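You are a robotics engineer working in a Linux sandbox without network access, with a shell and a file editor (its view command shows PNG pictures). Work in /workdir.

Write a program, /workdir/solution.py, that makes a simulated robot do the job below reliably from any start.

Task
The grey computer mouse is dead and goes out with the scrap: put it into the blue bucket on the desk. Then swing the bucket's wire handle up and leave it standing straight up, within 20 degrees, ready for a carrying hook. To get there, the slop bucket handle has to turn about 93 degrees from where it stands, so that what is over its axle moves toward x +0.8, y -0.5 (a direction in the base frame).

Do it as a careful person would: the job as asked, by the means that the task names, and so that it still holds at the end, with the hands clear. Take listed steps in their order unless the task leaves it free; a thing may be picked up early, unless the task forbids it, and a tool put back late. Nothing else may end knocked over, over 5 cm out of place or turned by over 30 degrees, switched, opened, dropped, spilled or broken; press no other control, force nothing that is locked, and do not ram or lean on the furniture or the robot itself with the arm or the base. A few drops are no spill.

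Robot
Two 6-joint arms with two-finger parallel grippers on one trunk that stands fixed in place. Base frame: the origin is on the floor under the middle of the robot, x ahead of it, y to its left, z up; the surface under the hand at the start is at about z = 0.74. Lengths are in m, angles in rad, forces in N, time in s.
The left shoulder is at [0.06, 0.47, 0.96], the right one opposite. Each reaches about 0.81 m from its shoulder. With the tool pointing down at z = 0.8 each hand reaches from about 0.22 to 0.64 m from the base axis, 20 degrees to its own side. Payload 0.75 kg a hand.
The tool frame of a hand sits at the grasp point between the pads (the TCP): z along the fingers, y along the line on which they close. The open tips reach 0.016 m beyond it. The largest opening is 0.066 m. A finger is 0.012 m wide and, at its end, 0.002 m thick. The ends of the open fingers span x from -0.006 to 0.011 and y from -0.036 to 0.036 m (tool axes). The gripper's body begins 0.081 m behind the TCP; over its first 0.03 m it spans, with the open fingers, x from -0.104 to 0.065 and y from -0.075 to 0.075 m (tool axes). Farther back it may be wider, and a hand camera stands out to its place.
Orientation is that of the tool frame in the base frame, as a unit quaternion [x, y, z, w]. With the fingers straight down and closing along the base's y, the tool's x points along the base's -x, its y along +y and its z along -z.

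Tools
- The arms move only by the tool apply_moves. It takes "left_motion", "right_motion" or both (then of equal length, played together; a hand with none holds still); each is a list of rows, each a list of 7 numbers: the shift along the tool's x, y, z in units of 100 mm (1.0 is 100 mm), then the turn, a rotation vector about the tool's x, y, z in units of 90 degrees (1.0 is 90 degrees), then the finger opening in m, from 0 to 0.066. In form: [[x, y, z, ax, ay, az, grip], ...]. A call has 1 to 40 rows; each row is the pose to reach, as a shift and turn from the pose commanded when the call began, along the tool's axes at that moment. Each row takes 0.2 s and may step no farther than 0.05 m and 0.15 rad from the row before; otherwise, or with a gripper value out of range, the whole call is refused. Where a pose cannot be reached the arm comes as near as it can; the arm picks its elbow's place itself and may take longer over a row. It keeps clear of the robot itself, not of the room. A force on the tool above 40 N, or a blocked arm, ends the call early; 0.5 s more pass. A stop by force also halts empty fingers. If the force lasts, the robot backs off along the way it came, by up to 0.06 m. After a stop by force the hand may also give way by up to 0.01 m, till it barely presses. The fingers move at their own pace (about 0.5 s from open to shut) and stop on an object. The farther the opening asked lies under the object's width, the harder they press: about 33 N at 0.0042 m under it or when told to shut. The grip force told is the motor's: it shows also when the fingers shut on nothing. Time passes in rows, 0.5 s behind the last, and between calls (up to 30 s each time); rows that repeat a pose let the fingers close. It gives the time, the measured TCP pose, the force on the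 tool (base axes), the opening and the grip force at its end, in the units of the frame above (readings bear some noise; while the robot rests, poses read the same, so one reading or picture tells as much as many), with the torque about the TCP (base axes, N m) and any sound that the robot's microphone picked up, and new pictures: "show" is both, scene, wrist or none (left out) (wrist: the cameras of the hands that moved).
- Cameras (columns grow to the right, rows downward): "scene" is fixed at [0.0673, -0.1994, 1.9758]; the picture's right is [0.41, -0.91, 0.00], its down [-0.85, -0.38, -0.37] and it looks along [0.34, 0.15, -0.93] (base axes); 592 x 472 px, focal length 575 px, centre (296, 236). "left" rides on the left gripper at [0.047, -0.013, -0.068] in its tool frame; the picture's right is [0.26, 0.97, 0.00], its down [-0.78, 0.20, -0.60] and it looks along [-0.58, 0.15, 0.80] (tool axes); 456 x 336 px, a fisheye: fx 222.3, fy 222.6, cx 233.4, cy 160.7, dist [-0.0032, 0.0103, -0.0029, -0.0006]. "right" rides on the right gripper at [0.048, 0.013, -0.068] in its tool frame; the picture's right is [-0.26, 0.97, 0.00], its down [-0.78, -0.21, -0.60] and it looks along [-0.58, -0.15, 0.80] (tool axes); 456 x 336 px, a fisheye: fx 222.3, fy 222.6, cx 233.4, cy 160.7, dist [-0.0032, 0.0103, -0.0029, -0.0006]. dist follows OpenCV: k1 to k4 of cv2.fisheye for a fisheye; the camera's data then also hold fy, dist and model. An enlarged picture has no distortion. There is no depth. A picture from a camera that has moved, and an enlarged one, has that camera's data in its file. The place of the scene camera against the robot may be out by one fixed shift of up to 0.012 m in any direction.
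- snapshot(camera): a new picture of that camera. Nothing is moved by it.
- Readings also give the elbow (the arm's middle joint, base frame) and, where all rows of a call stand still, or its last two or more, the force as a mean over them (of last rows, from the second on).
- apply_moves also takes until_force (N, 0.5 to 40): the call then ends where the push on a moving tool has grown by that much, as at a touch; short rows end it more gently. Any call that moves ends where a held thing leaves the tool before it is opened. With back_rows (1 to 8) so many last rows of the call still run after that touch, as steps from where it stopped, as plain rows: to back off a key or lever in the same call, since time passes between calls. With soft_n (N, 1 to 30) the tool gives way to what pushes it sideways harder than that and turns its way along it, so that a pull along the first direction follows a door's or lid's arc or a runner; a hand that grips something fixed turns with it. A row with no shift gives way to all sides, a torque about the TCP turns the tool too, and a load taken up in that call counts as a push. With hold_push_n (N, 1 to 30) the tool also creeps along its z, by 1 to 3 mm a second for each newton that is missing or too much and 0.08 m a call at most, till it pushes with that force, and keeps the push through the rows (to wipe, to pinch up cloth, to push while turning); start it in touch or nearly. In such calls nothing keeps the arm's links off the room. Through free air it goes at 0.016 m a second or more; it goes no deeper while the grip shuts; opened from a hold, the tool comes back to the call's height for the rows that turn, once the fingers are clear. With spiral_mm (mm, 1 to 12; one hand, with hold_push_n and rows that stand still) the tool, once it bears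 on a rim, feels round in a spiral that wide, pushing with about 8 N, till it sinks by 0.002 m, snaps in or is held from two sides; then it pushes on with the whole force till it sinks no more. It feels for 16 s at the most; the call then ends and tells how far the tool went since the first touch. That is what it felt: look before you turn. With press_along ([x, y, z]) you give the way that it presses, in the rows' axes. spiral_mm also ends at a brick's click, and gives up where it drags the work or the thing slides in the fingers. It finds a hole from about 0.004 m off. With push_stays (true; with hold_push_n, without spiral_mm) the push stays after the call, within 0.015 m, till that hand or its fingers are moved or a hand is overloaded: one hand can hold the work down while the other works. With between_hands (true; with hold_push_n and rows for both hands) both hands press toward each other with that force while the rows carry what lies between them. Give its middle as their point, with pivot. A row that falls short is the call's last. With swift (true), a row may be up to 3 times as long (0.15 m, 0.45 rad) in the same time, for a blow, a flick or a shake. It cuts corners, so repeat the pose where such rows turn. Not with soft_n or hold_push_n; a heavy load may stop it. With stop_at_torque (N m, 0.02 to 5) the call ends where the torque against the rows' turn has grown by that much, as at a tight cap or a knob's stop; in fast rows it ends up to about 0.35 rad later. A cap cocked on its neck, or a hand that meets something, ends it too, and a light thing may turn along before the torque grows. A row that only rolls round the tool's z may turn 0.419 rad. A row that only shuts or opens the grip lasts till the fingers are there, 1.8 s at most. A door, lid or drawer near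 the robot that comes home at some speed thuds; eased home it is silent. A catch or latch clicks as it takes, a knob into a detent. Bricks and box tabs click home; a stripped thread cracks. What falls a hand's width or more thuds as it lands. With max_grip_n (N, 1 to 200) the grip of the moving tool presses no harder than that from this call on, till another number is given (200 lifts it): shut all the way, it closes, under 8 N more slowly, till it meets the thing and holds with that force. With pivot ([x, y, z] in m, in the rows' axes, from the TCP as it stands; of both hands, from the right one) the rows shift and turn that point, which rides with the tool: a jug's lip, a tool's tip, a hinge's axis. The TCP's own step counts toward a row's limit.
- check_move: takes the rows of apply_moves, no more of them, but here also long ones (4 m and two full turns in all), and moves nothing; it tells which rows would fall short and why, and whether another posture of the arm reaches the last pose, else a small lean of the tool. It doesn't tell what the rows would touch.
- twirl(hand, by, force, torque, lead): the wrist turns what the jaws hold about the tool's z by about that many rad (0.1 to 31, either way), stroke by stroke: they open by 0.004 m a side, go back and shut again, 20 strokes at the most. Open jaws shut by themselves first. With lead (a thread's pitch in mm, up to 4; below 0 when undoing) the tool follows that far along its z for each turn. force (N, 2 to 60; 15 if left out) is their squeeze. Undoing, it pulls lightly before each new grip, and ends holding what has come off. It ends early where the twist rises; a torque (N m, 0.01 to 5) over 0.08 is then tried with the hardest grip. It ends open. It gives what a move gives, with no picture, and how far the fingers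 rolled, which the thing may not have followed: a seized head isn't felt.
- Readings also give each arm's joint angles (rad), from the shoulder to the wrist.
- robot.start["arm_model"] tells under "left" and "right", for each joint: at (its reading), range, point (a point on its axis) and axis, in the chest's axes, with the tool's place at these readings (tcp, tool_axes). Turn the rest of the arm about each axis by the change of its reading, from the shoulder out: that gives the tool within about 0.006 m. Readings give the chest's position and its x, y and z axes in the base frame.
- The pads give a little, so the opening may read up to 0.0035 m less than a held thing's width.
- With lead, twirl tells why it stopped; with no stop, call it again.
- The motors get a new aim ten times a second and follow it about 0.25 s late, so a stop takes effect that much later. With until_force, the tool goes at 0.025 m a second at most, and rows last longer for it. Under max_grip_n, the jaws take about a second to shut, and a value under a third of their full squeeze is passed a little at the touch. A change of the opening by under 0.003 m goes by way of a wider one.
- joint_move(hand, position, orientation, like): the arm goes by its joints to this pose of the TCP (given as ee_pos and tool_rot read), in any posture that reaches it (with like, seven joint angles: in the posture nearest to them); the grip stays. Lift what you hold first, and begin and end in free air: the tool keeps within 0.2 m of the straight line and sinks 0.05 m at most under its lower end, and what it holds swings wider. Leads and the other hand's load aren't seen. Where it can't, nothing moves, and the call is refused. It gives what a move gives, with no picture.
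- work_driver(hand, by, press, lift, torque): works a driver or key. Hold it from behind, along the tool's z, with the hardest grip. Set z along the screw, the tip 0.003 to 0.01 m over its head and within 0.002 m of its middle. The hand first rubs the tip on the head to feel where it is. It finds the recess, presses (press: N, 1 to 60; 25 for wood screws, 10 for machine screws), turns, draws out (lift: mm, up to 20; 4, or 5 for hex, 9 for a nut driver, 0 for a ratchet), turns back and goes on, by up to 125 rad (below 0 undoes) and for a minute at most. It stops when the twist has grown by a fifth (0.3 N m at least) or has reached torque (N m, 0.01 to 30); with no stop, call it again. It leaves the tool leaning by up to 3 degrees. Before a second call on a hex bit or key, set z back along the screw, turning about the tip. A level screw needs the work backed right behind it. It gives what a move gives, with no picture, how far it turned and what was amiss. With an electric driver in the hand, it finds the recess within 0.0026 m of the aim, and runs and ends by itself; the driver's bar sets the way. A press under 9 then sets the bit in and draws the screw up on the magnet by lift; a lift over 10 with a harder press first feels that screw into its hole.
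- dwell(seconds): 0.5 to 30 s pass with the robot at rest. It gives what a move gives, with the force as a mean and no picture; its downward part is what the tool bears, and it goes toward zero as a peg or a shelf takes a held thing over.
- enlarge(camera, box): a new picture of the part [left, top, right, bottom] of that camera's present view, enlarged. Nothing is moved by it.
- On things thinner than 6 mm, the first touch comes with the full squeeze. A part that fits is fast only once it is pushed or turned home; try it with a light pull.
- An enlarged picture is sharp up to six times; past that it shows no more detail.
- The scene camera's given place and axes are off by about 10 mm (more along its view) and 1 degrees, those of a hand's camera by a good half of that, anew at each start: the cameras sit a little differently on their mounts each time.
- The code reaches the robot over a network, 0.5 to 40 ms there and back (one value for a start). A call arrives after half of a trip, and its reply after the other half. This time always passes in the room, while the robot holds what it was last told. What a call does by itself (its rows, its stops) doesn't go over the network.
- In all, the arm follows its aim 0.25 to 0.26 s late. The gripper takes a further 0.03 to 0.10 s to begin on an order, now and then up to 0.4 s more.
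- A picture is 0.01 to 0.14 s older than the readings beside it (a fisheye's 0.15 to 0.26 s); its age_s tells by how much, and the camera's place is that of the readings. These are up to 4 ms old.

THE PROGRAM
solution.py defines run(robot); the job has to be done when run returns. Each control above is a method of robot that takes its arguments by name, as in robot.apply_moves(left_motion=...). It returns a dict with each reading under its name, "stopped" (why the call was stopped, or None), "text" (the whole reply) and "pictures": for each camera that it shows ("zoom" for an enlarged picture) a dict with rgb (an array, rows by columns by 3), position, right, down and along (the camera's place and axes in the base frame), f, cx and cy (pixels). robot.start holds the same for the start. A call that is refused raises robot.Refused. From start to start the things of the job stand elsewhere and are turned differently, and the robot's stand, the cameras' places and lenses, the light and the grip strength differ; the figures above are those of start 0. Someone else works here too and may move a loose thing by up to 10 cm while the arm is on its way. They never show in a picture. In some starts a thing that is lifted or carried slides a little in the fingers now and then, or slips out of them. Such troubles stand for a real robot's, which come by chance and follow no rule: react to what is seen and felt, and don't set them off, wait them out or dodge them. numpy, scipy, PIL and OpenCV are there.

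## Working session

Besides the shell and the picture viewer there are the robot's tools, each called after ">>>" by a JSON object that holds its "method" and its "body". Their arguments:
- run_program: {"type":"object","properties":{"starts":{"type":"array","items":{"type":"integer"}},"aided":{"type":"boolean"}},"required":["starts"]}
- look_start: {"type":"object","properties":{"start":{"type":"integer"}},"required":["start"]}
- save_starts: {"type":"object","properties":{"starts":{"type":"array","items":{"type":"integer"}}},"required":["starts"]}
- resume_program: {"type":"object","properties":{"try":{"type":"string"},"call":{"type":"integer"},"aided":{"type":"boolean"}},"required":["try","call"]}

Start 0 reads:
time_s: 0.0
left_ee_pos: [0.3002, 0.4706, 1.1581]
left_tool_rot: [0.0, 1.0, -0.001, -0.002]
left_contact_force: [0.3, -0.1, -0.1]
left_ft_torque: [-0.01, -0.04, 0.04]
left_grip_width: 0.066
left_gripper_force: 0.1
left_joint angles: [-0.003, -0.337, 0.0, 1.587, 0.002, 1.899, -0.005]
left_elbow: [0.0168, 0.4675, 1.2631]
right_ee_pos: [0.3005, -0.47, 1.1583]
right_tool_rot: [-0.002, 1.0, -0.001, -0.003]
right_contact_force: [-0.3, 1.1, 0.9]
right_ft_torque: [0.03, 0.0, 0.0]
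right_grip_width: 0.0661
right_gripper_force: 0.0
right_joint angles: [0.0, -0.335, 0.0, 1.583, -0.002, 1.901, -0.003]
right_elbow: [0.0158, -0.4733, 1.2638]
chest position: [0.0001, -0.0001, 0.9598]
chest axes: [[1.0, 0.0, 0.0], [0.0, 1.0, 0.0], [0.0, 0.0, 1.0]]
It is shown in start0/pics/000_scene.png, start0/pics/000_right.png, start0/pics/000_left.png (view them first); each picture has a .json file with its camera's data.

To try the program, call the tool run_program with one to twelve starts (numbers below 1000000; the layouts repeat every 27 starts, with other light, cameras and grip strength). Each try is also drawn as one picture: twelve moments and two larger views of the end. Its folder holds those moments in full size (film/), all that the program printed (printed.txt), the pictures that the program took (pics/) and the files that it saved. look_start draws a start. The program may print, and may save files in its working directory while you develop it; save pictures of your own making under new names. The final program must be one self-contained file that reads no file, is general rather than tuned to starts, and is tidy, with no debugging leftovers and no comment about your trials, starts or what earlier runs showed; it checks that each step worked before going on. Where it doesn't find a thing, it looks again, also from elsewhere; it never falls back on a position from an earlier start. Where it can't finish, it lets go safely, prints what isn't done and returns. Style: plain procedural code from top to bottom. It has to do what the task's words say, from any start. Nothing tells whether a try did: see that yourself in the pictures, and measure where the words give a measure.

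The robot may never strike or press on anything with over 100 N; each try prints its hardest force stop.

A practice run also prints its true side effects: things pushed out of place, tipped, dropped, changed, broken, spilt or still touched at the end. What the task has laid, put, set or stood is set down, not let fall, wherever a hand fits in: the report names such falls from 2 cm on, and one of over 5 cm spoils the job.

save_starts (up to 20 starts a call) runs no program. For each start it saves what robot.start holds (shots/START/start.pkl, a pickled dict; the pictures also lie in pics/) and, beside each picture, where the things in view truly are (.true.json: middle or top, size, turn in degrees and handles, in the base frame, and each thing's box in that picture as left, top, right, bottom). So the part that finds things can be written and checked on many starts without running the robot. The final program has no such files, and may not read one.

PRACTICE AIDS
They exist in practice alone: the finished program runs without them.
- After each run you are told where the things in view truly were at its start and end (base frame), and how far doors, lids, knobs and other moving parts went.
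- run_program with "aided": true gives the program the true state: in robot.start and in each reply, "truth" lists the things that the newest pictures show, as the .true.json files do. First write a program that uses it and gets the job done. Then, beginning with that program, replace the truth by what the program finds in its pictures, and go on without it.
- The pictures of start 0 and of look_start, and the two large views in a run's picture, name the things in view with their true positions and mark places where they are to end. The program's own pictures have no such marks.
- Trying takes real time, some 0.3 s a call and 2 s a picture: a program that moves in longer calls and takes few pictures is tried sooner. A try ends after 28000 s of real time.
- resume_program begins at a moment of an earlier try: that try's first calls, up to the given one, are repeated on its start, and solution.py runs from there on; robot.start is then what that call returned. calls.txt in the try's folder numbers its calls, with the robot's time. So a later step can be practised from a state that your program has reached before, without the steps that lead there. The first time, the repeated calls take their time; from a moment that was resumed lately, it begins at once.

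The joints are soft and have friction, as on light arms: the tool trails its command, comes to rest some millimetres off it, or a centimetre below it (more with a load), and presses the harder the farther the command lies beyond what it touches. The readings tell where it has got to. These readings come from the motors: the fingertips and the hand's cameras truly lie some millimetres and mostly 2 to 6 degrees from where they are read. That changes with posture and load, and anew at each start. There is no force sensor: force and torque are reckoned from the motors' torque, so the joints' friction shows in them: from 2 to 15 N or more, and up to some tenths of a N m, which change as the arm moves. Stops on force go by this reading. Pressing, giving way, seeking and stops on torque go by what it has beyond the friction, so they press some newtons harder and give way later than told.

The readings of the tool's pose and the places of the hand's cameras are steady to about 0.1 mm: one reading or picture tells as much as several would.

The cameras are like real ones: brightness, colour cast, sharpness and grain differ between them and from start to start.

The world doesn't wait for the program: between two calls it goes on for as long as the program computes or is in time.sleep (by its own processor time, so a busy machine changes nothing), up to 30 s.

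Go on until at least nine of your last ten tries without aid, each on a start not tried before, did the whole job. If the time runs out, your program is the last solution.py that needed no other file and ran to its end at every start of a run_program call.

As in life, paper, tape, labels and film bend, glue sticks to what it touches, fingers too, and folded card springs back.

```bash
cd /workdir; ls -laR . | head -50; cat start0/pics/*.json; nproc; free -g; python3 -c "import cv2,scipy,numpy,sys;print(cv2.__version__,scipy.__version__,numpy.__version__,sys.version)"
```

```text
.:
total 16
drwxr-xr-x  4 agent agent 4096 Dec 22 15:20 .
drwxr-xr-x 22 root  root  4096 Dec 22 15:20 ..
drwxr-xr-x  2 agent agent 4096 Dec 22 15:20 pics
drwxr-xr-x  3 agent agent 4096 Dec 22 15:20 start0

./pics:
total 8
drwxr-xr-x 2 agent agent 4096 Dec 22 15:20 .
drwxr-xr-x 4 agent agent 4096 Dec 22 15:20 ..

./start0:
total 12
drwxr-xr-x 3 agent agent 4096 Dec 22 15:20 .
drwxr-xr-x 4 agent agent 4096 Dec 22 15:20 ..
drwxr-xr-x 2 agent agent 4096 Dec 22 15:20 pics

./start0/pics:
total 848
drwxr-xr-x 2 agent agent   4096 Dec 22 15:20 .
drwxr-xr-x 3 agent agent   4096 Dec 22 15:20 ..
-rw-r--r-- 1 agent agent    273 Jan  1  1970 000_left.json
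-rw-r--r-- 1 agent agent 220871 Jan  1  1970 000_left.png
-rw-r--r-- 1 agent agent    277 Jan  1  1970 000_right.json
-rw-r--r-- 1 agent agent 205608 Jan  1  1970 000_right.png
-rw-r--r-- 1 agent agent    199 Jan  1  1970 000_scene.json
-rw-r--r-- 1 agent agent 415556 Jan  1  1970 000_scene.png
{"position": [0.253, 0.4583, 1.2261], "right": [-0.2549, 0.967, 0.001], "down": [0.7794, 0.2048, 0.5921], "along": [0.5723, 0.1517, -0.8059], "f": 222.3, "cx": 233.4, "cy": 160.7, "fy": 222.6, "dist": [-0.0032, 0.0103, -0.0029, -0.0006], "model": "fisheye", "age_s": 0.175}{"position": [0.2533, -0.4586, 1.2266], "right": [0.2531, 0.9675, -0.0028], "down": [0.7801, -0.2024, 0.592], "along": [0.5721, -0.152, -0.8059], "f": 222.3, "cx": 233.4, "cy": 160.7, "fy": 222.6, "dist": [-0.0032, 0.0103, -0.0029, -0.0006], "model": "fisheye", "age_s": 0.223}{"position": [0.0673, -0.1994, 1.9758], "right": [0.4078, -0.9131, 0.0], "down": [-0.8493, -0.3794, -0.3671], "along": [0.3352, 0.1497, -0.9302], "f": 575.2, "cx": 296.0, "cy": 236.0, "age_s": 0.045}2
               total        used        free      shared  buff/cache   available
Mem:               3           0           3           0           0           3
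Swap:              0           0           0
4.12.0 1.16.1 2.3.5 3.13.15 (main, Aug  5 2026, 12:25:43) [GCC 15.3.0]
```

View /workdir/start0/pics/000_scene.png

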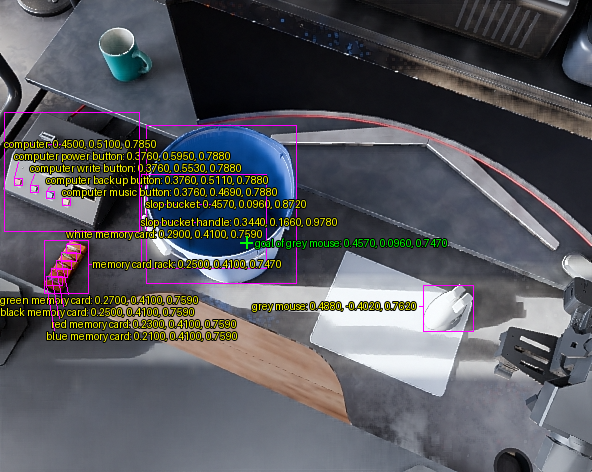

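View /workdir/start0/pics/000_right.png

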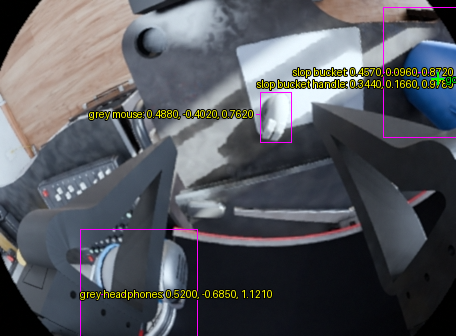

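View /workdir/start0/pics/000_left.png

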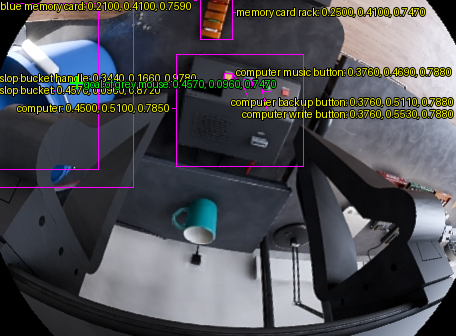

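>>> {"method": "save_starts", "body": {"starts": [0,1,2,3,4,5,6,7,8,9,10,11,12,13,14,15,16,17,18,19]}}

```text
shots/0: start.pkl, pics/000_scene.true.json, pics/000_right.true.json, pics/000_left.true.json
shots/1: start.pkl, pics/000_scene.true.json, pics/000_right.true.json, pics/000_left.true.json
shots/2: start.pkl, pics/000_scene.true.json, pics/000_right.true.json, pics/000_left.true.json
shots/3: start.pkl, pics/000_scene.true.json, pics/000_right.true.json, pics/000_left.true.json
shots/4: start.pkl, pics/000_scene.true.json, pics/000_right.true.json, pics/000_left.true.json
shots/5: start.pkl, pics/000_scene.true.json, pics/000_right.true.json, pics/000_left.true.json
shots/6: start.pkl, pics/000_scene.true.json, pics/000_right.true.json, pics/000_left.true.json
shots/7: start.pkl, pics/000_scene.true.json, pics/000_right.true.json, pics/000_left.true.json
shots/8: start.pkl, pics/000_scene.true.json, pics/000_right.true.json, pics/000_left.true.json
shots/9: start.pkl, pics/000_scene.true.json, pics/000_right.true.json, pics/000_left.true.json
shots/10: start.pkl, pics/000_scene.true.json, pics/000_right.true.json, pics/000_left.true.json
shots/11: start.pkl, pics/000_scene.true.json, pics/000_right.true.json, pics/000_left.true.json
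shots/12: start.pkl, pics/000_scene.true.json, pics/000_right.true.json, pics/000_left.true.json
shots/13: start.pkl, pics/000_scene.true.json, pics/000_right.true.json, pics/000_left.true.json
shots/14: start.pkl, pics/000_scene.true.json, pics/000_right.true.json, pics/000_left.true.json
shots/15: start.pkl, pics/000_scene.true.json, pics/000_right.true.json, pics/000_left.true.json
shots/16: start.pkl, pics/000_scene.true.json, pics/000_right.true.json, pics/000_left.true.json
shots/17: start.pkl, pics/000_scene.true.json, pics/000_right.true.json, pics/000_left.true.json
shots/18: start.pkl, pics/000_scene.true.json, pics/000_right.true.json, pics/000_left.true.json
shots/19: start.pkl, pics/000_scene.true.json, pics/000_right.true.json, pics/000_left.true.json
```

```bash
cd /workdir; ls -R shots/0; cat shots/0/pics/000_scene.true.json; echo; python3 -c "
import pickle,numpy as np
d=pickle.load(open('shots/0/start.pkl','rb'))
for k,v in d.items():
    if k=='pictures':
        for c,p in v.items():
            print(c,{a:(b if a!='rgb' else b.shape) for a,b in p.items()})
    else: print(k,repr(v))
"
```

```text
shots/0:
pics
start.pkl

shots/0/pics:
000_left.json
000_left.png
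000_left.true.json
000_right.json
000_right.png
000_right.true.json
000_scene.json
000_scene.png
000_scene.true.json
{"time_s": 0.0, "things": [{"name": "grey mouse", "centre": [0.488, -0.402, 0.762], "size": [0.073, 0.12, 0.038], "yaw": -118.0, "tilt": 0, "foot_top_z": [0.743, 0.781], "box": [423, 285, 473, 331]}, {"name": "slop bucket", "centre": [0.457, 0.096, 0.872], "size": [0.28, 0.276, 0.265], "yaw": -122.0, "tilt": 0, "foot_top_z": [0.74, 1.005], "box": [146, 125, 296, 283]}, {"name": "slop bucket handle", "centre": [0.344, 0.166, 0.978], "handles": [[0.333, 0.173, 0.977]], "moves": "turns", "axis": [-0.53, -0.85, 0.0], "pivot": [0.457, 0.096, 0.985], "now": 93.0, "shut_open": [93.0, -93.0], "box": [141, 174, 266, 268]}, {"name": "grey headphones", "centre": [0.52, -0.685, 1.121], "size": [0.156, 0.08, 0.178], "yaw": -90.0, "tilt": 0, "foot_top_z": [1.032, 1.21]}, {"name": "computer music button", "centre": [0.376, 0.469, 0.788], "handles": [[0.375, 0.469, 0.791]], "moves": "slides", "axis": [0.51, 0.0, -0.86], "now": -0.0, "shut_open": [0.0, 0.003], "box": [62, 198, 70, 205]}, {"name": "computer backup button", "centre": [0.376, 0.511, 0.788], "handles": [[0.375, 0.511, 0.791]], "moves": "slides", "axis": [0.51, 0.0, -0.86], "now": -0.0, "shut_open": [0.0, 0.003], "box": [46, 191, 54, 198]}, {"name": "computer write button", "centre": [0.376, 0.553, 0.788], "handles": [[0.375, 0.553, 0.791]], "moves": "slides", "axis": [0.51, 0.0, -0.86], "now": -0.0, "shut_open": [0.0, 0.003], "box": [30, 185, 38, 192]}, {"name": "computer power button", "centre": [0.376, 0.595, 0.788], "handles": [[0.375, 0.595, 0.791]], "moves": "slides", "axis": [0.51, 0.0, -0.86], "now": -0.0, "shut_open": [0.0, 0.003], "box": [14, 178, 22, 185]}, {"name": "white memory card", "centre": [0.29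, 0.41, 0.759], "size": [0.024, 0.032, 0.002], "yaw": -90.0, "tilt": 90, "foot_top_z": [0.743, 0.775], "box": [66, 244, 80, 253]}, {"name": "green memory card", "centre": [0.27, 0.41, 0.759], "size": [0.024, 0.032, 0.002], "yaw": -90.0, "tilt": 90, "foot_top_z": [0.743, 0.775], "box": [61, 252, 76, 261]}, {"name": "black memory card", "centre": [0.25, 0.41, 0.759], "size": [0.024, 0.032, 0.002], "yaw": -90.0, "tilt": 90, "foot_top_z": [0.743, 0.775], "box": [56, 260, 71, 269]}, {"name": "red memory card", "centre": [0.23, 0.41, 0.759], "size": [0.024, 0.032, 0.002], "yaw": -90.0, "tilt": 90, "foot_top_z": [0.743, 0.775], "box": [51, 268, 67, 277]}, {"name": "blue memory card", "centre": [0.21, 0.41, 0.759], "size": [0.024, 0.032, 0.002], "yaw": -90.0, "tilt": 90, "foot_top_z": [0.743, 0.775], "box": [46, 276, 62, 285]}, {"name": "computer", "centre": [0.45, 0.51, 0.785], "size": [0.24, 0.2, 0.09], "yaw": -90.0, "tilt": 0, "foot_top_z": [0.74, 0.83], "box": [4, 112, 139, 231]}, {"name": "memory card rack", "centre": [0.25, 0.41, 0.747], "size": [0.04, 0.114, 0.014], "yaw": -90.0, "tilt": 0, "foot_top_z": [0.74, 0.754], "box": [44, 240, 88, 293]}]}
stopped None
text 'time_s: 0.0\nleft_ee_pos: [0.3002, 0.4706, 1.1581]\nleft_tool_rot: [0.0, 1.0, -0.001, -0.002]\nleft_contact_force: [0.3, -0.1, -0.1]\nleft_ft_torque: [-0.01, -0.04, 0.04]\nleft_grip_width: 0.066\nleft_gripper_force: 0.1\nleft_joint angles: [-0.003, -0.337, 0.0, 1.587, 0.002, 1.899, -0.005]\nleft_elbow: [0.0168, 0.4675, 1.2631]\nright_ee_pos: [0.3005, -0.47, 1.1583]\nright_tool_rot: [-0.002, 1.0, -0.001, -0.003]\nright_contact_force: [-0.3, 1.1, 0.9]\nright_ft_torque: [0.03, 0.0, 0.0]\nright_grip_width: 0.0661\nright_gripper_force: 0.0\nright_joint angles: [0.0, -0.335, 0.0, 1.583, -0.002, 1.901, -0.003]\nright_elbow: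 [0.0158, -0.4733, 1.2638]\nchest position: [0.0001, -0.0001, 0.9598]\nchest axes: [[1.0, 0.0, 0.0], [0.0, 1.0, 0.0], [0.0, 0.0, 1.0]]'
time_s 0.0
left_ee_pos [0.3002, 0.4706, 1.1581]
left_tool_rot [0.0, 1.0, -0.001, -0.002]
left_contact_force [0.3, -0.1, -0.1]
left_ft_torque [-0.01, -0.04, 0.04]
left_grip_width 0.066
left_gripper_force 0.1
left_joint angles [-0.003, -0.337, 0.0, 1.587, 0.002, 1.899, -0.005]
left_elbow [0.0168, 0.4675, 1.2631]
right_ee_pos [0.3005, -0.47, 1.1583]
right_tool_rot [-0.002, 1.0, -0.001, -0.003]
right_contact_force [-0.3, 1.1, 0.9]
right_ft_torque [0.03, 0.0, 0.0]
right_grip_width 0.0661
right_gripper_force 0.0
right_joint angles [0.0, -0.335, 0.0, 1.583, -0.002, 1.901, -0.003]
right_elbow [0.0158, -0.4733, 1.2638]
chest position [0.0001, -0.0001, 0.9598]
chest axes [[1.0, 0.0, 0.0], [0.0, 1.0, 0.0], [0.0, 0.0, 1.0]]
scene {'position': array([ 0.0673, -0.1994,  1.9758]), 'right': array([ 0.4078, -0.9131,  0.    ]), 'down': array([-0.8493, -0.3794, -0.3671]), 'along': array([ 0.3352,  0.1497, -0.9302]), 'f': 575.2, 'cx': 296.0, 'cy': 236.0, 'age_s': 0.045, 'rgb': (472, 592, 3)}
right {'position': array([ 0.2533, -0.4586,  1.2266]), 'right': array([ 0.2531,  0.9675, -0.0028]), 'down': array([ 0.7801, -0.2024,  0.592 ]), 'along': array([ 0.5721, -0.152 , -0.8059]), 'f': 222.3, 'cx': 233.4, 'cy': 160.7, 'fy': 222.6, 'dist': array([-0.0032,  0.0103, -0.0029, -0.0006]), 'model': 'fisheye', 'age_s': 0.223, 'rgb': (336, 456, 3)}
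left {'position': array([0.253 , 0.4583, 1.2261]), 'right': array([-0.2549,  0.967 ,  0.001 ]), 'down': array([0.7794, 0.2048, 0.5921]), 'along': array([ 0.5723,  0.1517, -0.8059]), 'f': 222.3, 'cx': 233.4, 'cy': 160.7, 'fy': 222.6, 'dist': array([-0.0032,  0.0103, -0.0029, -0.0006]), 'model': 'fisheye', 'age_s': 0.175, 'rgb': (336, 456, 3)}
arm_model {'left': {'at': [-0.00297, -0.3372, 0.0, 1.58598, 0.00087, 1.89927, -0.00436], 'range': [[-3.05433, 3.05433], [-1.81514, 1.22173], [0.0, 0.0], [0.03491, 3.10669], [-3.05433, 3.05433], [-1.8326, 2.19911], [-3.05433, 3.05433]], 'point': [[0.06, 0.47, -0.048], [0.06, 0.47, 0.0], [0.06, 0.47, 0.0], [0.017, 0.4699, 0.3028], [0.2067, 0.4704, 0.3661], [0.3015, 0.4707, 0.3977], [0.3009, 0.4706, 0.293]], 'axis': [[0.0, 0.0, -1.0], [-0.0031, 1.0, 0.0], [0.0, 0.0, 0.0], [-0.0031, 1.0, 0.0], [-0.9486, -0.0029, -0.3164], [-0.0028, 1.0, -0.0009], [0.0066, 0.0009, 1.0]], 'slides': [False, False, False, False, False, False, False], 'tcp': [0.3003, 0.4706, 0.198], 'tool_axes': [[-1.0, 0.0009, 0.0058], [0.0009, 1.0, -0.0009], [-0.0058, -0.0009, -1.0]]}, 'right': {'at': [0.0007, -0.33545, 0.0, 1.58301, -0.00192, 1.90084, -0.00401], 'range': [[-3.05433, 3.05433], [-1.81514, 1.22173], [0.0, 0.0], [0.03491, 3.10669], [-3.05433, 3.05433], [-1.8326, 2.19911], [-3.05433, 3.05433]], 'point': [[0.06, -0.47, -0.0481], [0.06, -0.47, 0.0], [0.06, -0.47, 0.0], [0.0175, -0.47, 0.3029], [0.2071, -0.4699, 0.3664], [0.302, -0.4698, 0.3981], [0.3012, -0.47, 0.2934]], 'axis': [[0.0, 0.0, 1.0], [-0.0006, 1.0, 0.0], [0.0, 0.0, 0.0], [-0.0006, 1.0, 0.0], [0.9482, 0.0006, 0.3175], [0.0, 1.0, -0.0019], [-0.007, -0.0019, -1.0]], 'slides': [False, False, False, False, False, False, False], 'tcp': [0.3006, -0.4702, 0.1984], 'tool_axes': [[-1.0, -0.0032, 0.0062], [-0.0032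, 1.0, -0.0019], [-0.0062, -0.0019, -1.0]]}}
```

>>> {"method": "save_starts", "body": {"starts": [20,21,22,23,24,25,26,27,28,29,30,31,32,33,34,35,36,37,38,39]}}

```text
shots/20: start.pkl, pics/000_scene.true.json, pics/000_right.true.json, pics/000_left.true.json
shots/21: start.pkl, pics/000_scene.true.json, pics/000_right.true.json, pics/000_left.true.json
shots/22: start.pkl, pics/000_scene.true.json, pics/000_right.true.json, pics/000_left.true.json
shots/23: start.pkl, pics/000_scene.true.json, pics/000_right.true.json, pics/000_left.true.json
shots/24: start.pkl, pics/000_scene.true.json, pics/000_right.true.json, pics/000_left.true.json
shots/25: start.pkl, pics/000_scene.true.json, pics/000_right.true.json, pics/000_left.true.json
shots/26: start.pkl, pics/000_scene.true.json, pics/000_right.true.json, pics/000_left.true.json
shots/27: start.pkl, pics/000_scene.true.json, pics/000_right.true.json, pics/000_left.true.json
shots/28: start.pkl, pics/000_scene.true.json, pics/000_right.true.json, pics/000_left.true.json
shots/29: start.pkl, pics/000_scene.true.json, pics/000_right.true.json, pics/000_left.true.json
shots/30: start.pkl, pics/000_scene.true.json, pics/000_right.true.json, pics/000_left.true.json
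shots/31: start.pkl, pics/000_scene.true.json, pics/000_right.true.json, pics/000_left.true.json
shots/32: start.pkl, pics/000_scene.true.json, pics/000_right.true.json, pics/000_left.true.json
shots/33: start.pkl, pics/000_scene.true.json, pics/000_right.true.json, pics/000_left.true.json
shots/34: start.pkl, pics/000_scene.true.json, pics/000_right.true.json, pics/000_left.true.json
shots/35: start.pkl, pics/000_scene.true.json, pics/000_right.true.json, pics/000_left.true.json
shots/36: start.pkl, pics/000_scene.true.json, pics/000_right.true.json, pics/000_left.true.json
shots/37: start.pkl, pics/000_scene.true.json, pics/000_right.true.json, pics/000_left.true.json
shots/38: start.pkl, pics/000_scene.true.json, pics/000_right.true.json, pics/000_left.true.json
shots/39: start.pkl, pics/000_scene.true.json, pics/000_right.true.json, pics/000_left.true.json
```

```bash
cd /workdir; mkdir -p dev; cat > dev/summ.py <<'E'
import json,glob,pickle,numpy as np,sys,os
for s in sorted(int(x) for x in os.listdir('shots')):
    th={}
    for c in ['scene','left','right']:
        for t in json.load(open(f'shots/{s}/pics/000_{c}.true.json'))['things']: th[t['name']]=t
    d=pickle.load(open(f'shots/{s}/start.pkl','rb'))
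    m=th['grey mouse'];b=th['slop bucket'];h=th['slop bucket handle']
    print(s,'M',m['centre'],m['size'],m['yaw'],'B',b['centre'],b['size'],b['yaw'],'H',h['handles'],h['axis'],h['pivot'][2],h['now'],h['shut_open'])
    print('    cam',d['pictures']['scene']['position'],d['pictures']['scene']['f'],d['left_ee_pos'],d['right_ee_pos'],[ (n,t['centre']) for n,t in th.items() if not any(k in n for k in ['button','memory card','slop','grey mouse'])])
E
python3 dev/summ.py
```

```text
0 M [0.488, -0.402, 0.762] [0.073, 0.12, 0.038] -118.0 B [0.457, 0.096, 0.872] [0.28, 0.276, 0.265] -122.0 H [[0.333, 0.173, 0.977]] [-0.53, -0.85, 0.0] 0.985 93.0 [93.0, -93.0]
    cam [ 0.0673 -0.1994  1.9758] 575.2 [0.3002, 0.4706, 1.1581] [0.3005, -0.47, 1.1583] [('grey headphones', [0.52, -0.685, 1.121]), ('computer', [0.45, 0.51, 0.785])]
1 M [0.548, -0.402, 0.762] [0.073, 0.12, 0.038] -118.0 B [0.477, 0.128, 0.872] [0.28, 0.276, 0.265] 16.0 H [[0.518, -0.012, 0.977]] [0.96, 0.28, 0.0] 0.985 93.0 [93.0, -93.0]
    cam [ 0.6146 -0.2137  2.0038] 592.2 [0.3004, 0.4696, 1.1576] [0.3006, -0.4701, 1.1582] [('grey headphones', [0.52, -0.685, 1.121]), ('inkjet scanner output flap', [0.573, -0.502, 1.446]), ('computer', [0.45, 0.51, 0.785])]
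2 M [0.542, -0.302, 0.762] [0.073, 0.12, 0.038] -118.0 B [0.46, 0.124, 0.872] [0.28, 0.276, 0.265] -166.0 H [[0.425, 0.266, 0.977]] [-0.97, -0.24, 0.0] 0.985 93.0 [93.0, -93.0]
    cam [0.2188 0.1649 1.9498] 578.4 [0.3005, 0.4698, 1.1576] [0.3004, -0.4701, 1.1587] [('grey headphones', [0.52, -0.585, 1.121]), ('computer', [0.45, 0.61, 0.785])]
3 M [0.54, -0.302, 0.762] [0.073, 0.12, 0.038] -118.0 B [0.465, 0.178, 0.872] [0.28, 0.276, 0.265] 154.0 H [[0.528, 0.309, 0.977]] [-0.9, 0.43, 0.0] 0.985 93.0 [93.0, -93.0]
    cam [0.2599 0.1301 1.9661] 598.8 [0.3004, 0.47, 1.1579] [0.3004, -0.4696, 1.158] [('grey headphones', [0.52, -0.585, 1.121]), ('computer', [0.45, 0.61, 0.785])]
4 M [0.55, -0.302, 0.762] [0.073, 0.12, 0.038] -118.0 B [0.462, 0.189, 0.872] [0.28, 0.276, 0.265] -92.0 H [[0.316, 0.195, 0.977]] [-0.04, -1.0, 0.0] 0.985 93.0 [93.0, -93.0]
    cam [0.3783 0.0814 1.9745] 469.2 [0.3003, 0.47, 1.1579] [0.3003, -0.4705, 1.1585] [('grey headphones', [0.52, -0.585, 1.121]), ('computer', [0.45, 0.61, 0.785])]
5 M [0.51, -0.324, 0.762] [0.073, 0.12, 0.038] -118.0 B [0.422, 0.085, 0.872] [0.28, 0.276, 0.265] 177.0 H [[0.429, 0.231, 0.977]] [-1.0, 0.05, 0.0] 0.985 93.0 [93.0, -93.0]
    cam [ 0.3597 -0.1023  1.9768] 485.4 [0.3005, 0.4699, 1.158] [0.3003, -0.47, 1.1583] [('grey headphones', [0.52, -0.585, 1.121]), ('computer', [0.45, 0.61, 0.785])]
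6 M [0.556, -0.352, 0.762] [0.073, 0.12, 0.038] -118.0 B [0.468, 0.095, 0.872] [0.28, 0.276, 0.265] 30.0 H [[0.542, -0.031, 0.977]] [0.86, 0.5, 0.0] 0.985 93.0 [93.0, -93.0]
    cam [0.212  0.3821 2.2693] 648.4 [0.3002, 0.4708, 1.1582] [0.3007, -0.4699, 1.1582] [('grey headphones', [0.52, -0.635, 1.121]), ('computer', [0.45, 0.56, 0.785])]
7 M [0.541, -0.352, 0.762] [0.073, 0.12, 0.038] -118.0 B [0.435, 0.165, 0.872] [0.28, 0.276, 0.265] 112.0 H [[0.57, 0.22, 0.977]] [-0.38, 0.93, 0.0] 0.985 93.0 [93.0, -93.0]
    cam [ 0.2511 -0.1517  1.9786] 504.6 [0.3004, 0.4702, 1.158] [0.3005, -0.47, 1.1583] [('grey headphones', [0.52, -0.635, 1.121]), ('computer', [0.45, 0.56, 0.785])]
8 M [0.553, -0.202, 0.762] [0.073, 0.12, 0.038] -118.0 B [0.483, 0.277, 0.872] [0.28, 0.276, 0.265] 81.0 H [[0.627, 0.253, 0.977]] [0.16, 0.99, 0.0] 0.985 93.0 [93.0, -93.0]
    cam [ 0.1025 -0.1293  1.9182] 489.2 [0.3003, 0.4702, 1.1579] [0.3005, -0.47, 1.1581] [('microphone', [0.396, -0.52, 1.338]), ('grey headphones', [0.52, -0.485, 1.121]), ('inkjet scanner output flap', [0.573, -0.302, 1.446]), ('channel one fader', [0.492, -0.655, 0.802])]
9 M [0.51, -0.33, 0.762] [0.073, 0.12, 0.038] -118.0 B [0.433, 0.125, 0.872] [0.28, 0.276, 0.265] -18.0 H [[0.388, -0.014, 0.977]] [0.95, -0.31, 0.0] 0.985 93.0 [93.0, -93.0]
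    cam [0.4059 0.3728 1.91  ] 450.0 [0.3001, 0.4698, 1.1581] [0.3007, -0.4705, 1.1581] [('grey headphones', [0.52, -0.585, 1.121]), ('computer', [0.45, 0.61, 0.785])]
10 M [0.51, -0.111, 0.762] [0.073, 0.12, 0.038] -118.0 B [0.444, 0.285, 0.872] [0.28, 0.276, 0.265] -180.0 H [[0.443, 0.431, 0.977]] [-1.0, -0.01, 0.0] 0.985 93.0 [93.0, -93.0]
    cam [ 0.5587 -0.1389  1.9613] 457.1 [0.2614, 0.327, 1.2394] [0.3004, -0.4701, 1.1583] [('grey headphones', [0.52, -0.585, 1.121])]
11 M [0.547, -0.402, 0.762] [0.073, 0.12, 0.038] -118.0 B [0.463, 0.089, 0.872] [0.28, 0.276, 0.265] -67.0 H [[0.329, 0.032, 0.977]] [0.39, -0.92, 0.0] 0.985 93.0 [93.0, -93.0]
    cam [ 0.2154 -0.0139  2.041 ] 560.8 [0.3001, 0.4703, 1.1581] [0.3004, -0.4705, 1.1585] [('grey headphones', [0.52, -0.685, 1.121]), ('computer', [0.45, 0.51, 0.785])]
12 M [0.46, 0.032, 0.762] [0.073, 0.12, 0.038] -118.0 B [0.413, 0.466, 0.872] [0.28, 0.276, 0.265] -174.0 H [[0.396, 0.611, 0.977]] [-0.99, -0.11, 0.0] 0.985 93.0 [93.0, -93.0]
    cam [0.4666 0.4224 2.0059] 503.2 [0.2703, 0.319, 1.2385] [0.2996, -0.4703, 1.0374] [('grey headphones', [0.47, -0.435, 1.121]), ('channel one fader', [0.442, -0.605, 0.802]), ('channel one pan knob', [0.53, -0.605, 0.822]), ('channel two pan knob', [0.53, -0.635, 0.822]), ('channel one send knob', [0.572, -0.605, 0.83]), ('channel three pan knob', [0.53, -0.665, 0.822]), ('channel two send knob', [0.572, -0.635, 0.83]), ('channel three send knob', [0.572, -0.665, 0.83]), ('channel one bass knob', [0.614, -0.605, 0.838]), ('channel two bass knob', [0.614, -0.635, 0.838]), ('channel four send knob', [0.572, -0.695, 0.83]), ('channel three bass knob', [0.614, -0.665, 0.838]), ('channel one middle knob', [0.656, -0.605, 0.846])]
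13 M [0.537, -0.402, 0.762] [0.073, 0.12, 0.038] -118.0 B [0.461, 0.122, 0.872] [0.28, 0.276, 0.265] 139.0 H [[0.557, 0.232, 0.977]] [-0.75, 0.66, 0.0] 0.985 93.0 [93.0, -93.0]
    cam [0.1668 0.0476 2.0014] 615.7 [0.3004, 0.4704, 1.1574] [0.3005, -0.4697, 1.1582] [('grey headphones', [0.52, -0.685, 1.121]), ('computer', [0.45, 0.51, 0.785])]
14 M [0.486, -0.202, 0.762] [0.073, 0.12, 0.038] -118.0 B [0.441, 0.266, 0.872] [0.28, 0.276, 0.265] 39.0 H [[0.533, 0.153, 0.977]] [0.78, 0.63, 0.0] 0.985 93.0 [93.0, -93.0]
    cam [0.427  0.2859 1.966 ] 459.5 [0.3006, 0.4704, 1.1587] [0.3, -0.47, 1.1587] [('grey headphones', [0.52, -0.485, 1.121]), ('microphone boom', [0.534, -0.7, 1.456])]
15 M [0.481, -0.302, 0.762] [0.073, 0.12, 0.038] -118.0 B [0.443, 0.152, 0.872] [0.28, 0.276, 0.265] -96.0 H [[0.298, 0.168, 0.977]] [-0.11, -0.99, 0.0] 0.985 93.0 [93.0, -93.0]
    cam [-0.0093 -0.0191  1.91  ] 423.7 [0.3006, 0.4701, 1.1578] [0.3004, -0.4696, 1.158] [('grey headphones', [0.52, -0.585, 1.121]), ('inkjet scanner output flap', [0.573, -0.402, 1.446]), ('computer', [0.45, 0.61, 0.785])]
16 M [0.51, -0.335, 0.762] [0.073, 0.12, 0.038] -118.0 B [0.474, 0.119, 0.872] [0.28, 0.276, 0.265] 45.0 H [[0.576, 0.015, 0.977]] [0.71, 0.7, 0.0] 0.985 93.0 [93.0, -93.0]
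    cam [0.2901 0.1666 1.9633] 640.8 [0.3002, 0.4704, 1.1577] [0.3005, -0.4701, 1.1587] [('grey headphones', [0.52, -0.635, 1.121]), ('computer', [0.45, 0.56, 0.785])]
17 M [0.541, -0.402, 0.762] [0.073, 0.12, 0.038] -118.0 B [0.474, 0.104, 0.872] [0.28, 0.276, 0.265] -64.0 H [[0.343, 0.041, 0.977]] [0.43, -0.9, 0.0] 0.985 93.0 [93.0, -93.0]
    cam [ 0.0288 -0.0476  1.9851] 583.9 [0.3002, 0.4702, 1.1585] [0.3004, -0.47, 1.1584] [('grey headphones', [0.52, -0.685, 1.121]), ('computer', [0.45, 0.51, 0.785])]
18 M [0.553, -0.402, 0.762] [0.073, 0.12, 0.038] -118.0 B [0.46, 0.085, 0.872] [0.28, 0.276, 0.265] -24.0 H [[0.401, -0.049, 0.977]] [0.92, -0.4, 0.0] 0.985 93.0 [93.0, -93.0]
    cam [0.1757 0.2609 1.9852] 648.4 [0.3006, 0.47, 1.158] [0.3006, -0.4697, 1.1585] [('grey headphones', [0.52, -0.685, 1.121]), ('computer', [0.45, 0.51, 0.785])]
19 M [0.51, -0.33, 0.762] [0.073, 0.12, 0.038] -118.0 B [0.419, 0.119, 0.872] [0.28, 0.276, 0.265] -166.0 H [[0.383, 0.26, 0.977]] [-0.97, -0.24, 0.0] 0.985 93.0 [93.0, -93.0]
    cam [0.057  0.1662 1.9177] 633.9 [0.3006, 0.4701, 1.1577] [0.3006, -0.47, 1.1585] [('grey headphones', [0.52, -0.585, 1.121]), ('computer', [0.45, 0.61, 0.785])]
20 M [0.48, -0.302, 0.762] [0.073, 0.12, 0.038] -118.0 B [0.465, 0.134, 0.872] [0.28, 0.276, 0.265] -18.0 H [[0.42, -0.005, 0.977]] [0.95, -0.31, 0.0] 0.985 93.0 [93.0, -93.0]
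    cam [ 0.0798 -0.0959  1.9204] 563.4 [0.3004, 0.4701, 1.1577] [0.3005, -0.4699, 1.1587] [('grey headphones', [0.52, -0.585, 1.121]), ('computer', [0.45, 0.61, 0.785])]
21 M [0.553, -0.352, 0.762] [0.073, 0.12, 0.038] -118.0 B [0.438, 0.107, 0.872] [0.28, 0.276, 0.265] -134.0 H [[0.332, 0.208, 0.977]] [-0.69, -0.72, 0.0] 0.985 93.0 [93.0, -93.0]
    cam [0.2987 0.3275 1.954 ] 627.8 [0.3003, 0.4697, 1.1579] [0.3003, -0.4696, 1.1584] [('grey headphones', [0.52, -0.635, 1.121]), ('computer', [0.45, 0.56, 0.785])]
22 M [0.484, -0.402, 0.762] [0.073, 0.12, 0.038] -118.0 B [0.444, 0.073, 0.872] [0.28, 0.276, 0.265] 133.0 H [[0.551, 0.172, 0.977]] [-0.68, 0.73, 0.0] 0.985 93.0 [93.0, -93.0]
    cam [ 0.226  -0.087   2.0179] 648.4 [0.3005, 0.4703, 1.158] [0.3001, -0.4699, 1.158] [('grey headphones', [0.52, -0.685, 1.121]), ('computer', [0.45, 0.51, 0.785])]
23 M [0.51, -0.377, 0.762] [0.073, 0.12, 0.038] -118.0 B [0.477, 0.099, 0.872] [0.28, 0.276, 0.265] -136.0 H [[0.376, 0.204, 0.977]] [-0.72, -0.7, 0.0] 0.985 93.0 [93.0, -93.0]
    cam [0.4359 0.1367 2.0103] 648.4 [0.3004, 0.4699, 1.1585] [0.3005, -0.47, 1.1583] [('grey headphones', [0.52, -0.635, 1.121]), ('computer', [0.45, 0.56, 0.785])]
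24 M [0.555, -0.202, 0.762] [0.073, 0.12, 0.038] -118.0 B [0.483, 0.268, 0.872] [0.28, 0.276, 0.265] -20.0 H [[0.433, 0.131, 0.977]] [0.94, -0.34, 0.0] 0.985 93.0 [93.0, -93.0]
    cam [ 0.6086 -0.0772  1.9801] 462.4 [0.3007, 0.4702, 1.1582] [0.3003, -0.4702, 1.1585] [('microphone', [0.396, -0.52, 1.338]), ('grey headphones', [0.52, -0.485, 1.121]), ('inkjet scanner output flap', [0.573, -0.302, 1.446])]
25 M [0.479, -0.402, 0.762] [0.073, 0.12, 0.038] -118.0 B [0.459, 0.029, 0.872] [0.28, 0.276, 0.265] -88.0 H [[0.313, 0.024, 0.977]] [0.03, -1.0, 0.0] 0.985 93.0 [93.0, -93.0]
    cam [ 0.4255 -0.0541  2.0412] 518.6 [0.3003, 0.4697, 1.158] [0.3003, -0.4699, 1.1579] [('grey headphones', [0.52, -0.685, 1.121]), ('inkjet scanner output flap', [0.573, -0.502, 1.446]), ('computer', [0.45, 0.51, 0.785])]
26 M [0.554, -0.202, 0.762] [0.073, 0.12, 0.038] -118.0 B [0.432, 0.297, 0.872] [0.28, 0.276, 0.265] 91.0 H [[0.578, 0.3, 0.977]] [-0.02, 1.0, 0.0] 0.985 93.0 [93.0, -93.0]
    cam [0.2733 0.1339 1.9679] 594.5 [0.3006, 0.4696, 1.1582] [0.3006, -0.4696, 1.1581] [('grey headphones', [0.52, -0.485, 1.121]), ('channel one fader', [0.492, -0.655, 0.802])]
27 M [0.488, -0.402, 0.762] [0.073, 0.12, 0.038] -118.0 B [0.457, 0.096, 0.872] [0.28, 0.276, 0.265] -122.0 H [[0.333, 0.173, 0.977]] [-0.53, -0.85, 0.0] 0.985 93.0 [93.0, -93.0]
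    cam [0.4203 0.0867 2.0393] 404.9 [0.3003, 0.4703, 1.1578] [0.3006, -0.4702, 1.1584] [('grey headphones', [0.52, -0.685, 1.121]), ('computer', [0.45, 0.51, 0.785])]
28 M [0.548, -0.402, 0.762] [0.073, 0.12, 0.038] -118.0 B [0.477, 0.128, 0.872] [0.28, 0.276, 0.265] 16.0 H [[0.518, -0.012, 0.977]] [0.96, 0.28, 0.0] 0.985 93.0 [93.0, -93.0]
    cam [ 0.587  -0.315   1.9792] 489.1 [0.3004, 0.4698, 1.1577] [0.3006, -0.4702, 1.1585] [('grey headphones', [0.52, -0.685, 1.121]), ('inkjet scanner output flap', [0.573, -0.502, 1.446]), ('computer', [0.45, 0.51, 0.785])]
29 M [0.542, -0.302, 0.762] [0.073, 0.12, 0.038] -118.0 B [0.46, 0.124, 0.872] [0.28, 0.276, 0.265] -166.0 H [[0.425, 0.266, 0.977]] [-0.97, -0.24, 0.0] 0.985 93.0 [93.0, -93.0]
    cam [ 0.1733 -0.0725  1.9512] 648.4 [0.3005, 0.4697, 1.1576] [0.3005, -0.4703, 1.1585] [('grey headphones', [0.52, -0.585, 1.121]), ('computer', [0.45, 0.61, 0.785])]
30 M [0.54, -0.302, 0.762] [0.073, 0.12, 0.038] -118.0 B [0.465, 0.178, 0.872] [0.28, 0.276, 0.265] 154.0 H [[0.528, 0.309, 0.977]] [-0.9, 0.43, 0.0] 0.985 93.0 [93.0, -93.0]
    cam [0.166  0.1586 1.9377] 600.2 [0.3004, 0.4696, 1.1575] [0.3005, -0.4696, 1.158] [('grey headphones', [0.52, -0.585, 1.121]), ('computer', [0.45, 0.61, 0.785])]
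31 M [0.55, -0.302, 0.762] [0.073, 0.12, 0.038] -118.0 B [0.462, 0.189, 0.872] [0.28, 0.276, 0.265] -92.0 H [[0.316, 0.195, 0.977]] [-0.04, -1.0, 0.0] 0.985 93.0 [93.0, -93.0]
    cam [0.2749 0.1511 1.9634] 496.7 [0.3003, 0.4702, 1.1577] [0.3002, -0.4706, 1.1585] [('grey headphones', [0.52, -0.585, 1.121]), ('computer', [0.45, 0.61, 0.785])]
32 M [0.51, -0.324, 0.762] [0.073, 0.12, 0.038] -118.0 B [0.422, 0.085, 0.872] [0.28, 0.276, 0.265] 177.0 H [[0.429, 0.231, 0.977]] [-1.0, 0.05, 0.0] 0.985 93.0 [93.0, -93.0]
    cam [ 0.0663 -0.1277  1.9187] 448.0 [0.3005, 0.4701, 1.1581] [0.3004, -0.47, 1.1585] [('grey headphones', [0.52, -0.585, 1.121]), ('inkjet scanner output flap', [0.573, -0.402, 1.446]), ('computer', [0.45, 0.61, 0.785])]
33 M [0.556, -0.352, 0.762] [0.073, 0.12, 0.038] -118.0 B [0.468, 0.095, 0.872] [0.28, 0.276, 0.265] 30.0 H [[0.542, -0.031, 0.977]] [0.86, 0.5, 0.0] 0.985 93.0 [93.0, -93.0]
    cam [-0.0058  0.1999  2.2529] 648.4 [0.3001, 0.4707, 1.1582] [0.3004, -0.4701, 1.1581] [('grey headphones', [0.52, -0.635, 1.121]), ('computer', [0.45, 0.56, 0.785])]
34 M [0.541, -0.352, 0.762] [0.073, 0.12, 0.038] -118.0 B [0.435, 0.165, 0.872] [0.28, 0.276, 0.265] 112.0 H [[0.57, 0.22, 0.977]] [-0.38, 0.93, 0.0] 0.985 93.0 [93.0, -93.0]
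    cam [-0.0887 -0.0773  2.2534] 603.9 [0.3003, 0.4702, 1.158] [0.3005, -0.4699, 1.1583] [('grey headphones', [0.52, -0.635, 1.121]), ('inkjet scanner output flap', [0.573, -0.452, 1.446]), ('computer', [0.45, 0.56, 0.785])]
35 M [0.553, -0.202, 0.762] [0.073, 0.12, 0.038] -118.0 B [0.483, 0.277, 0.872] [0.28, 0.276, 0.265] 81.0 H [[0.627, 0.253, 0.977]] [0.16, 0.99, 0.0] 0.985 93.0 [93.0, -93.0]
    cam [ 0.1468 -0.012   1.9442] 648.4 [0.3002, 0.4705, 1.1581] [0.3004, -0.4698, 1.1581] [('grey headphones', [0.52, -0.485, 1.121]), ('microphone boom', [0.534, -0.7, 1.456]), ('channel one fader', [0.492, -0.655, 0.802])]
36 M [0.51, -0.33, 0.762] [0.073, 0.12, 0.038] -118.0 B [0.433, 0.125, 0.872] [0.28, 0.276, 0.265] -18.0 H [[0.388, -0.014, 0.977]] [0.95, -0.31, 0.0] 0.985 93.0 [93.0, -93.0]
    cam [ 0.0559 -0.1424  1.9195] 548.5 [0.3002, 0.4699, 1.1583] [0.3007, -0.4706, 1.1583] [('grey headphones', [0.52, -0.585, 1.121]), ('inkjet scanner output flap', [0.573, -0.402, 1.446]), ('computer', [0.45, 0.61, 0.785])]
37 M [0.51, -0.111, 0.762] [0.073, 0.12, 0.038] -118.0 B [0.444, 0.285, 0.872] [0.28, 0.276, 0.265] -180.0 H [[0.443, 0.431, 0.977]] [-1.0, -0.01, 0.0] 0.985 93.0 [93.0, -93.0]
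    cam [ 0.4405 -0.0846  1.9771] 501.1 [0.3005, 0.4697, 1.1585] [0.3004, -0.4702, 1.1582] [('grey headphones', [0.52, -0.585, 1.121]), ('computer', [0.45, 0.61, 0.785])]
38 M [0.547, -0.402, 0.762] [0.073, 0.12, 0.038] -118.0 B [0.463, 0.089, 0.872] [0.28, 0.276, 0.265] -67.0 H [[0.329, 0.032, 0.977]] [0.39, -0.92, 0.0] 0.985 93.0 [93.0, -93.0]
    cam [ 0.0781 -0.2462  1.9776] 643.8 [0.3001, 0.4704, 1.1584] [0.3004, -0.4706, 1.1585] [('grey headphones', [0.52, -0.685, 1.121]), ('computer', [0.45, 0.51, 0.785])]
39 M [0.46, 0.032, 0.762] [0.073, 0.12, 0.038] -118.0 B [0.413, 0.466, 0.872] [0.28, 0.276, 0.265] -174.0 H [[0.396, 0.611, 0.977]] [-0.99, -0.11, 0.0] 0.985 93.0 [93.0, -93.0]
    cam [ 0.3648 -0.1785  2.0379] 472.2 [0.2616, 0.3265, 1.239] [0.2994, -0.4703, 1.0376] [('grey headphones', [0.47, -0.435, 1.121]), ('channel one fader', [0.442, -0.605, 0.802]), ('channel two fader', [0.442, -0.635, 0.802]), ('channel one pan knob', [0.53, -0.605, 0.822]), ('channel two pan knob', [0.53, -0.635, 0.822]), ('channel one send knob', [0.572, -0.605, 0.83]), ('channel three pan knob', [0.53, -0.665, 0.822]), ('channel two send knob', [0.572, -0.635, 0.83]), ('channel four pan knob', [0.53, -0.695, 0.822]), ('channel three send knob', [0.572, -0.665, 0.83]), ('channel one bass knob', [0.614, -0.605, 0.838]), ('channel two bass knob', [0.614, -0.635, 0.838]), ('channel four send knob', [0.572, -0.695, 0.83])]
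```

```bash
cd /workdir; cat > dev/mont.py <<'E'
import sys,cv2,numpy as np
def mont(files,out,cols=3,scale=1.0,labels=None):
    ims=[cv2.imread(f) if isinstance(f,str) else f for f in files]
    h=max(i.shape[0] for i in ims);w=max(i.shape[1] for i in ims)
    rows=(len(ims)+cols-1)//cols
    M=np.zeros((rows*h,cols*w,3),np.uint8)
    for k,i in enumerate(ims):
        i=i.copy()
        lab=labels[k] if labels else (files[k][-32:] if isinstance(files[k],str) else str(k))
        cv2.putText(i,str(lab),(4,16),0,0.5,(0,255,255),1)
        M[k//cols*h:k//cols*h+i.shape[0],k%cols*w:k%cols*w+i.shape[1]]=i
    if scale!=1: M=cv2.resize(M,None,fx=scale,fy=scale,interpolation=cv2.INTER_AREA if scale<1 else cv2.INTER_CUBIC)
    cv2.imwrite(out,M)
if __name__=='__main__':
    mont(sys.argv[4:],sys.argv[1],int(sys.argv[2]),float(sys.argv[3]))
E
python3 dev/mont.py dev/m1.png 3 1 $(for i in 0 1 2 3 4 5 6 7 8; do echo shots/$i/pics/000_scene.png; done)
python3 dev/mont.py dev/m2.png 3 1 $(for i in 9 10 11 12 13 14 15 16 17; do echo shots/$i/pics/000_scene.png; done)
```

```text
(no output)
```

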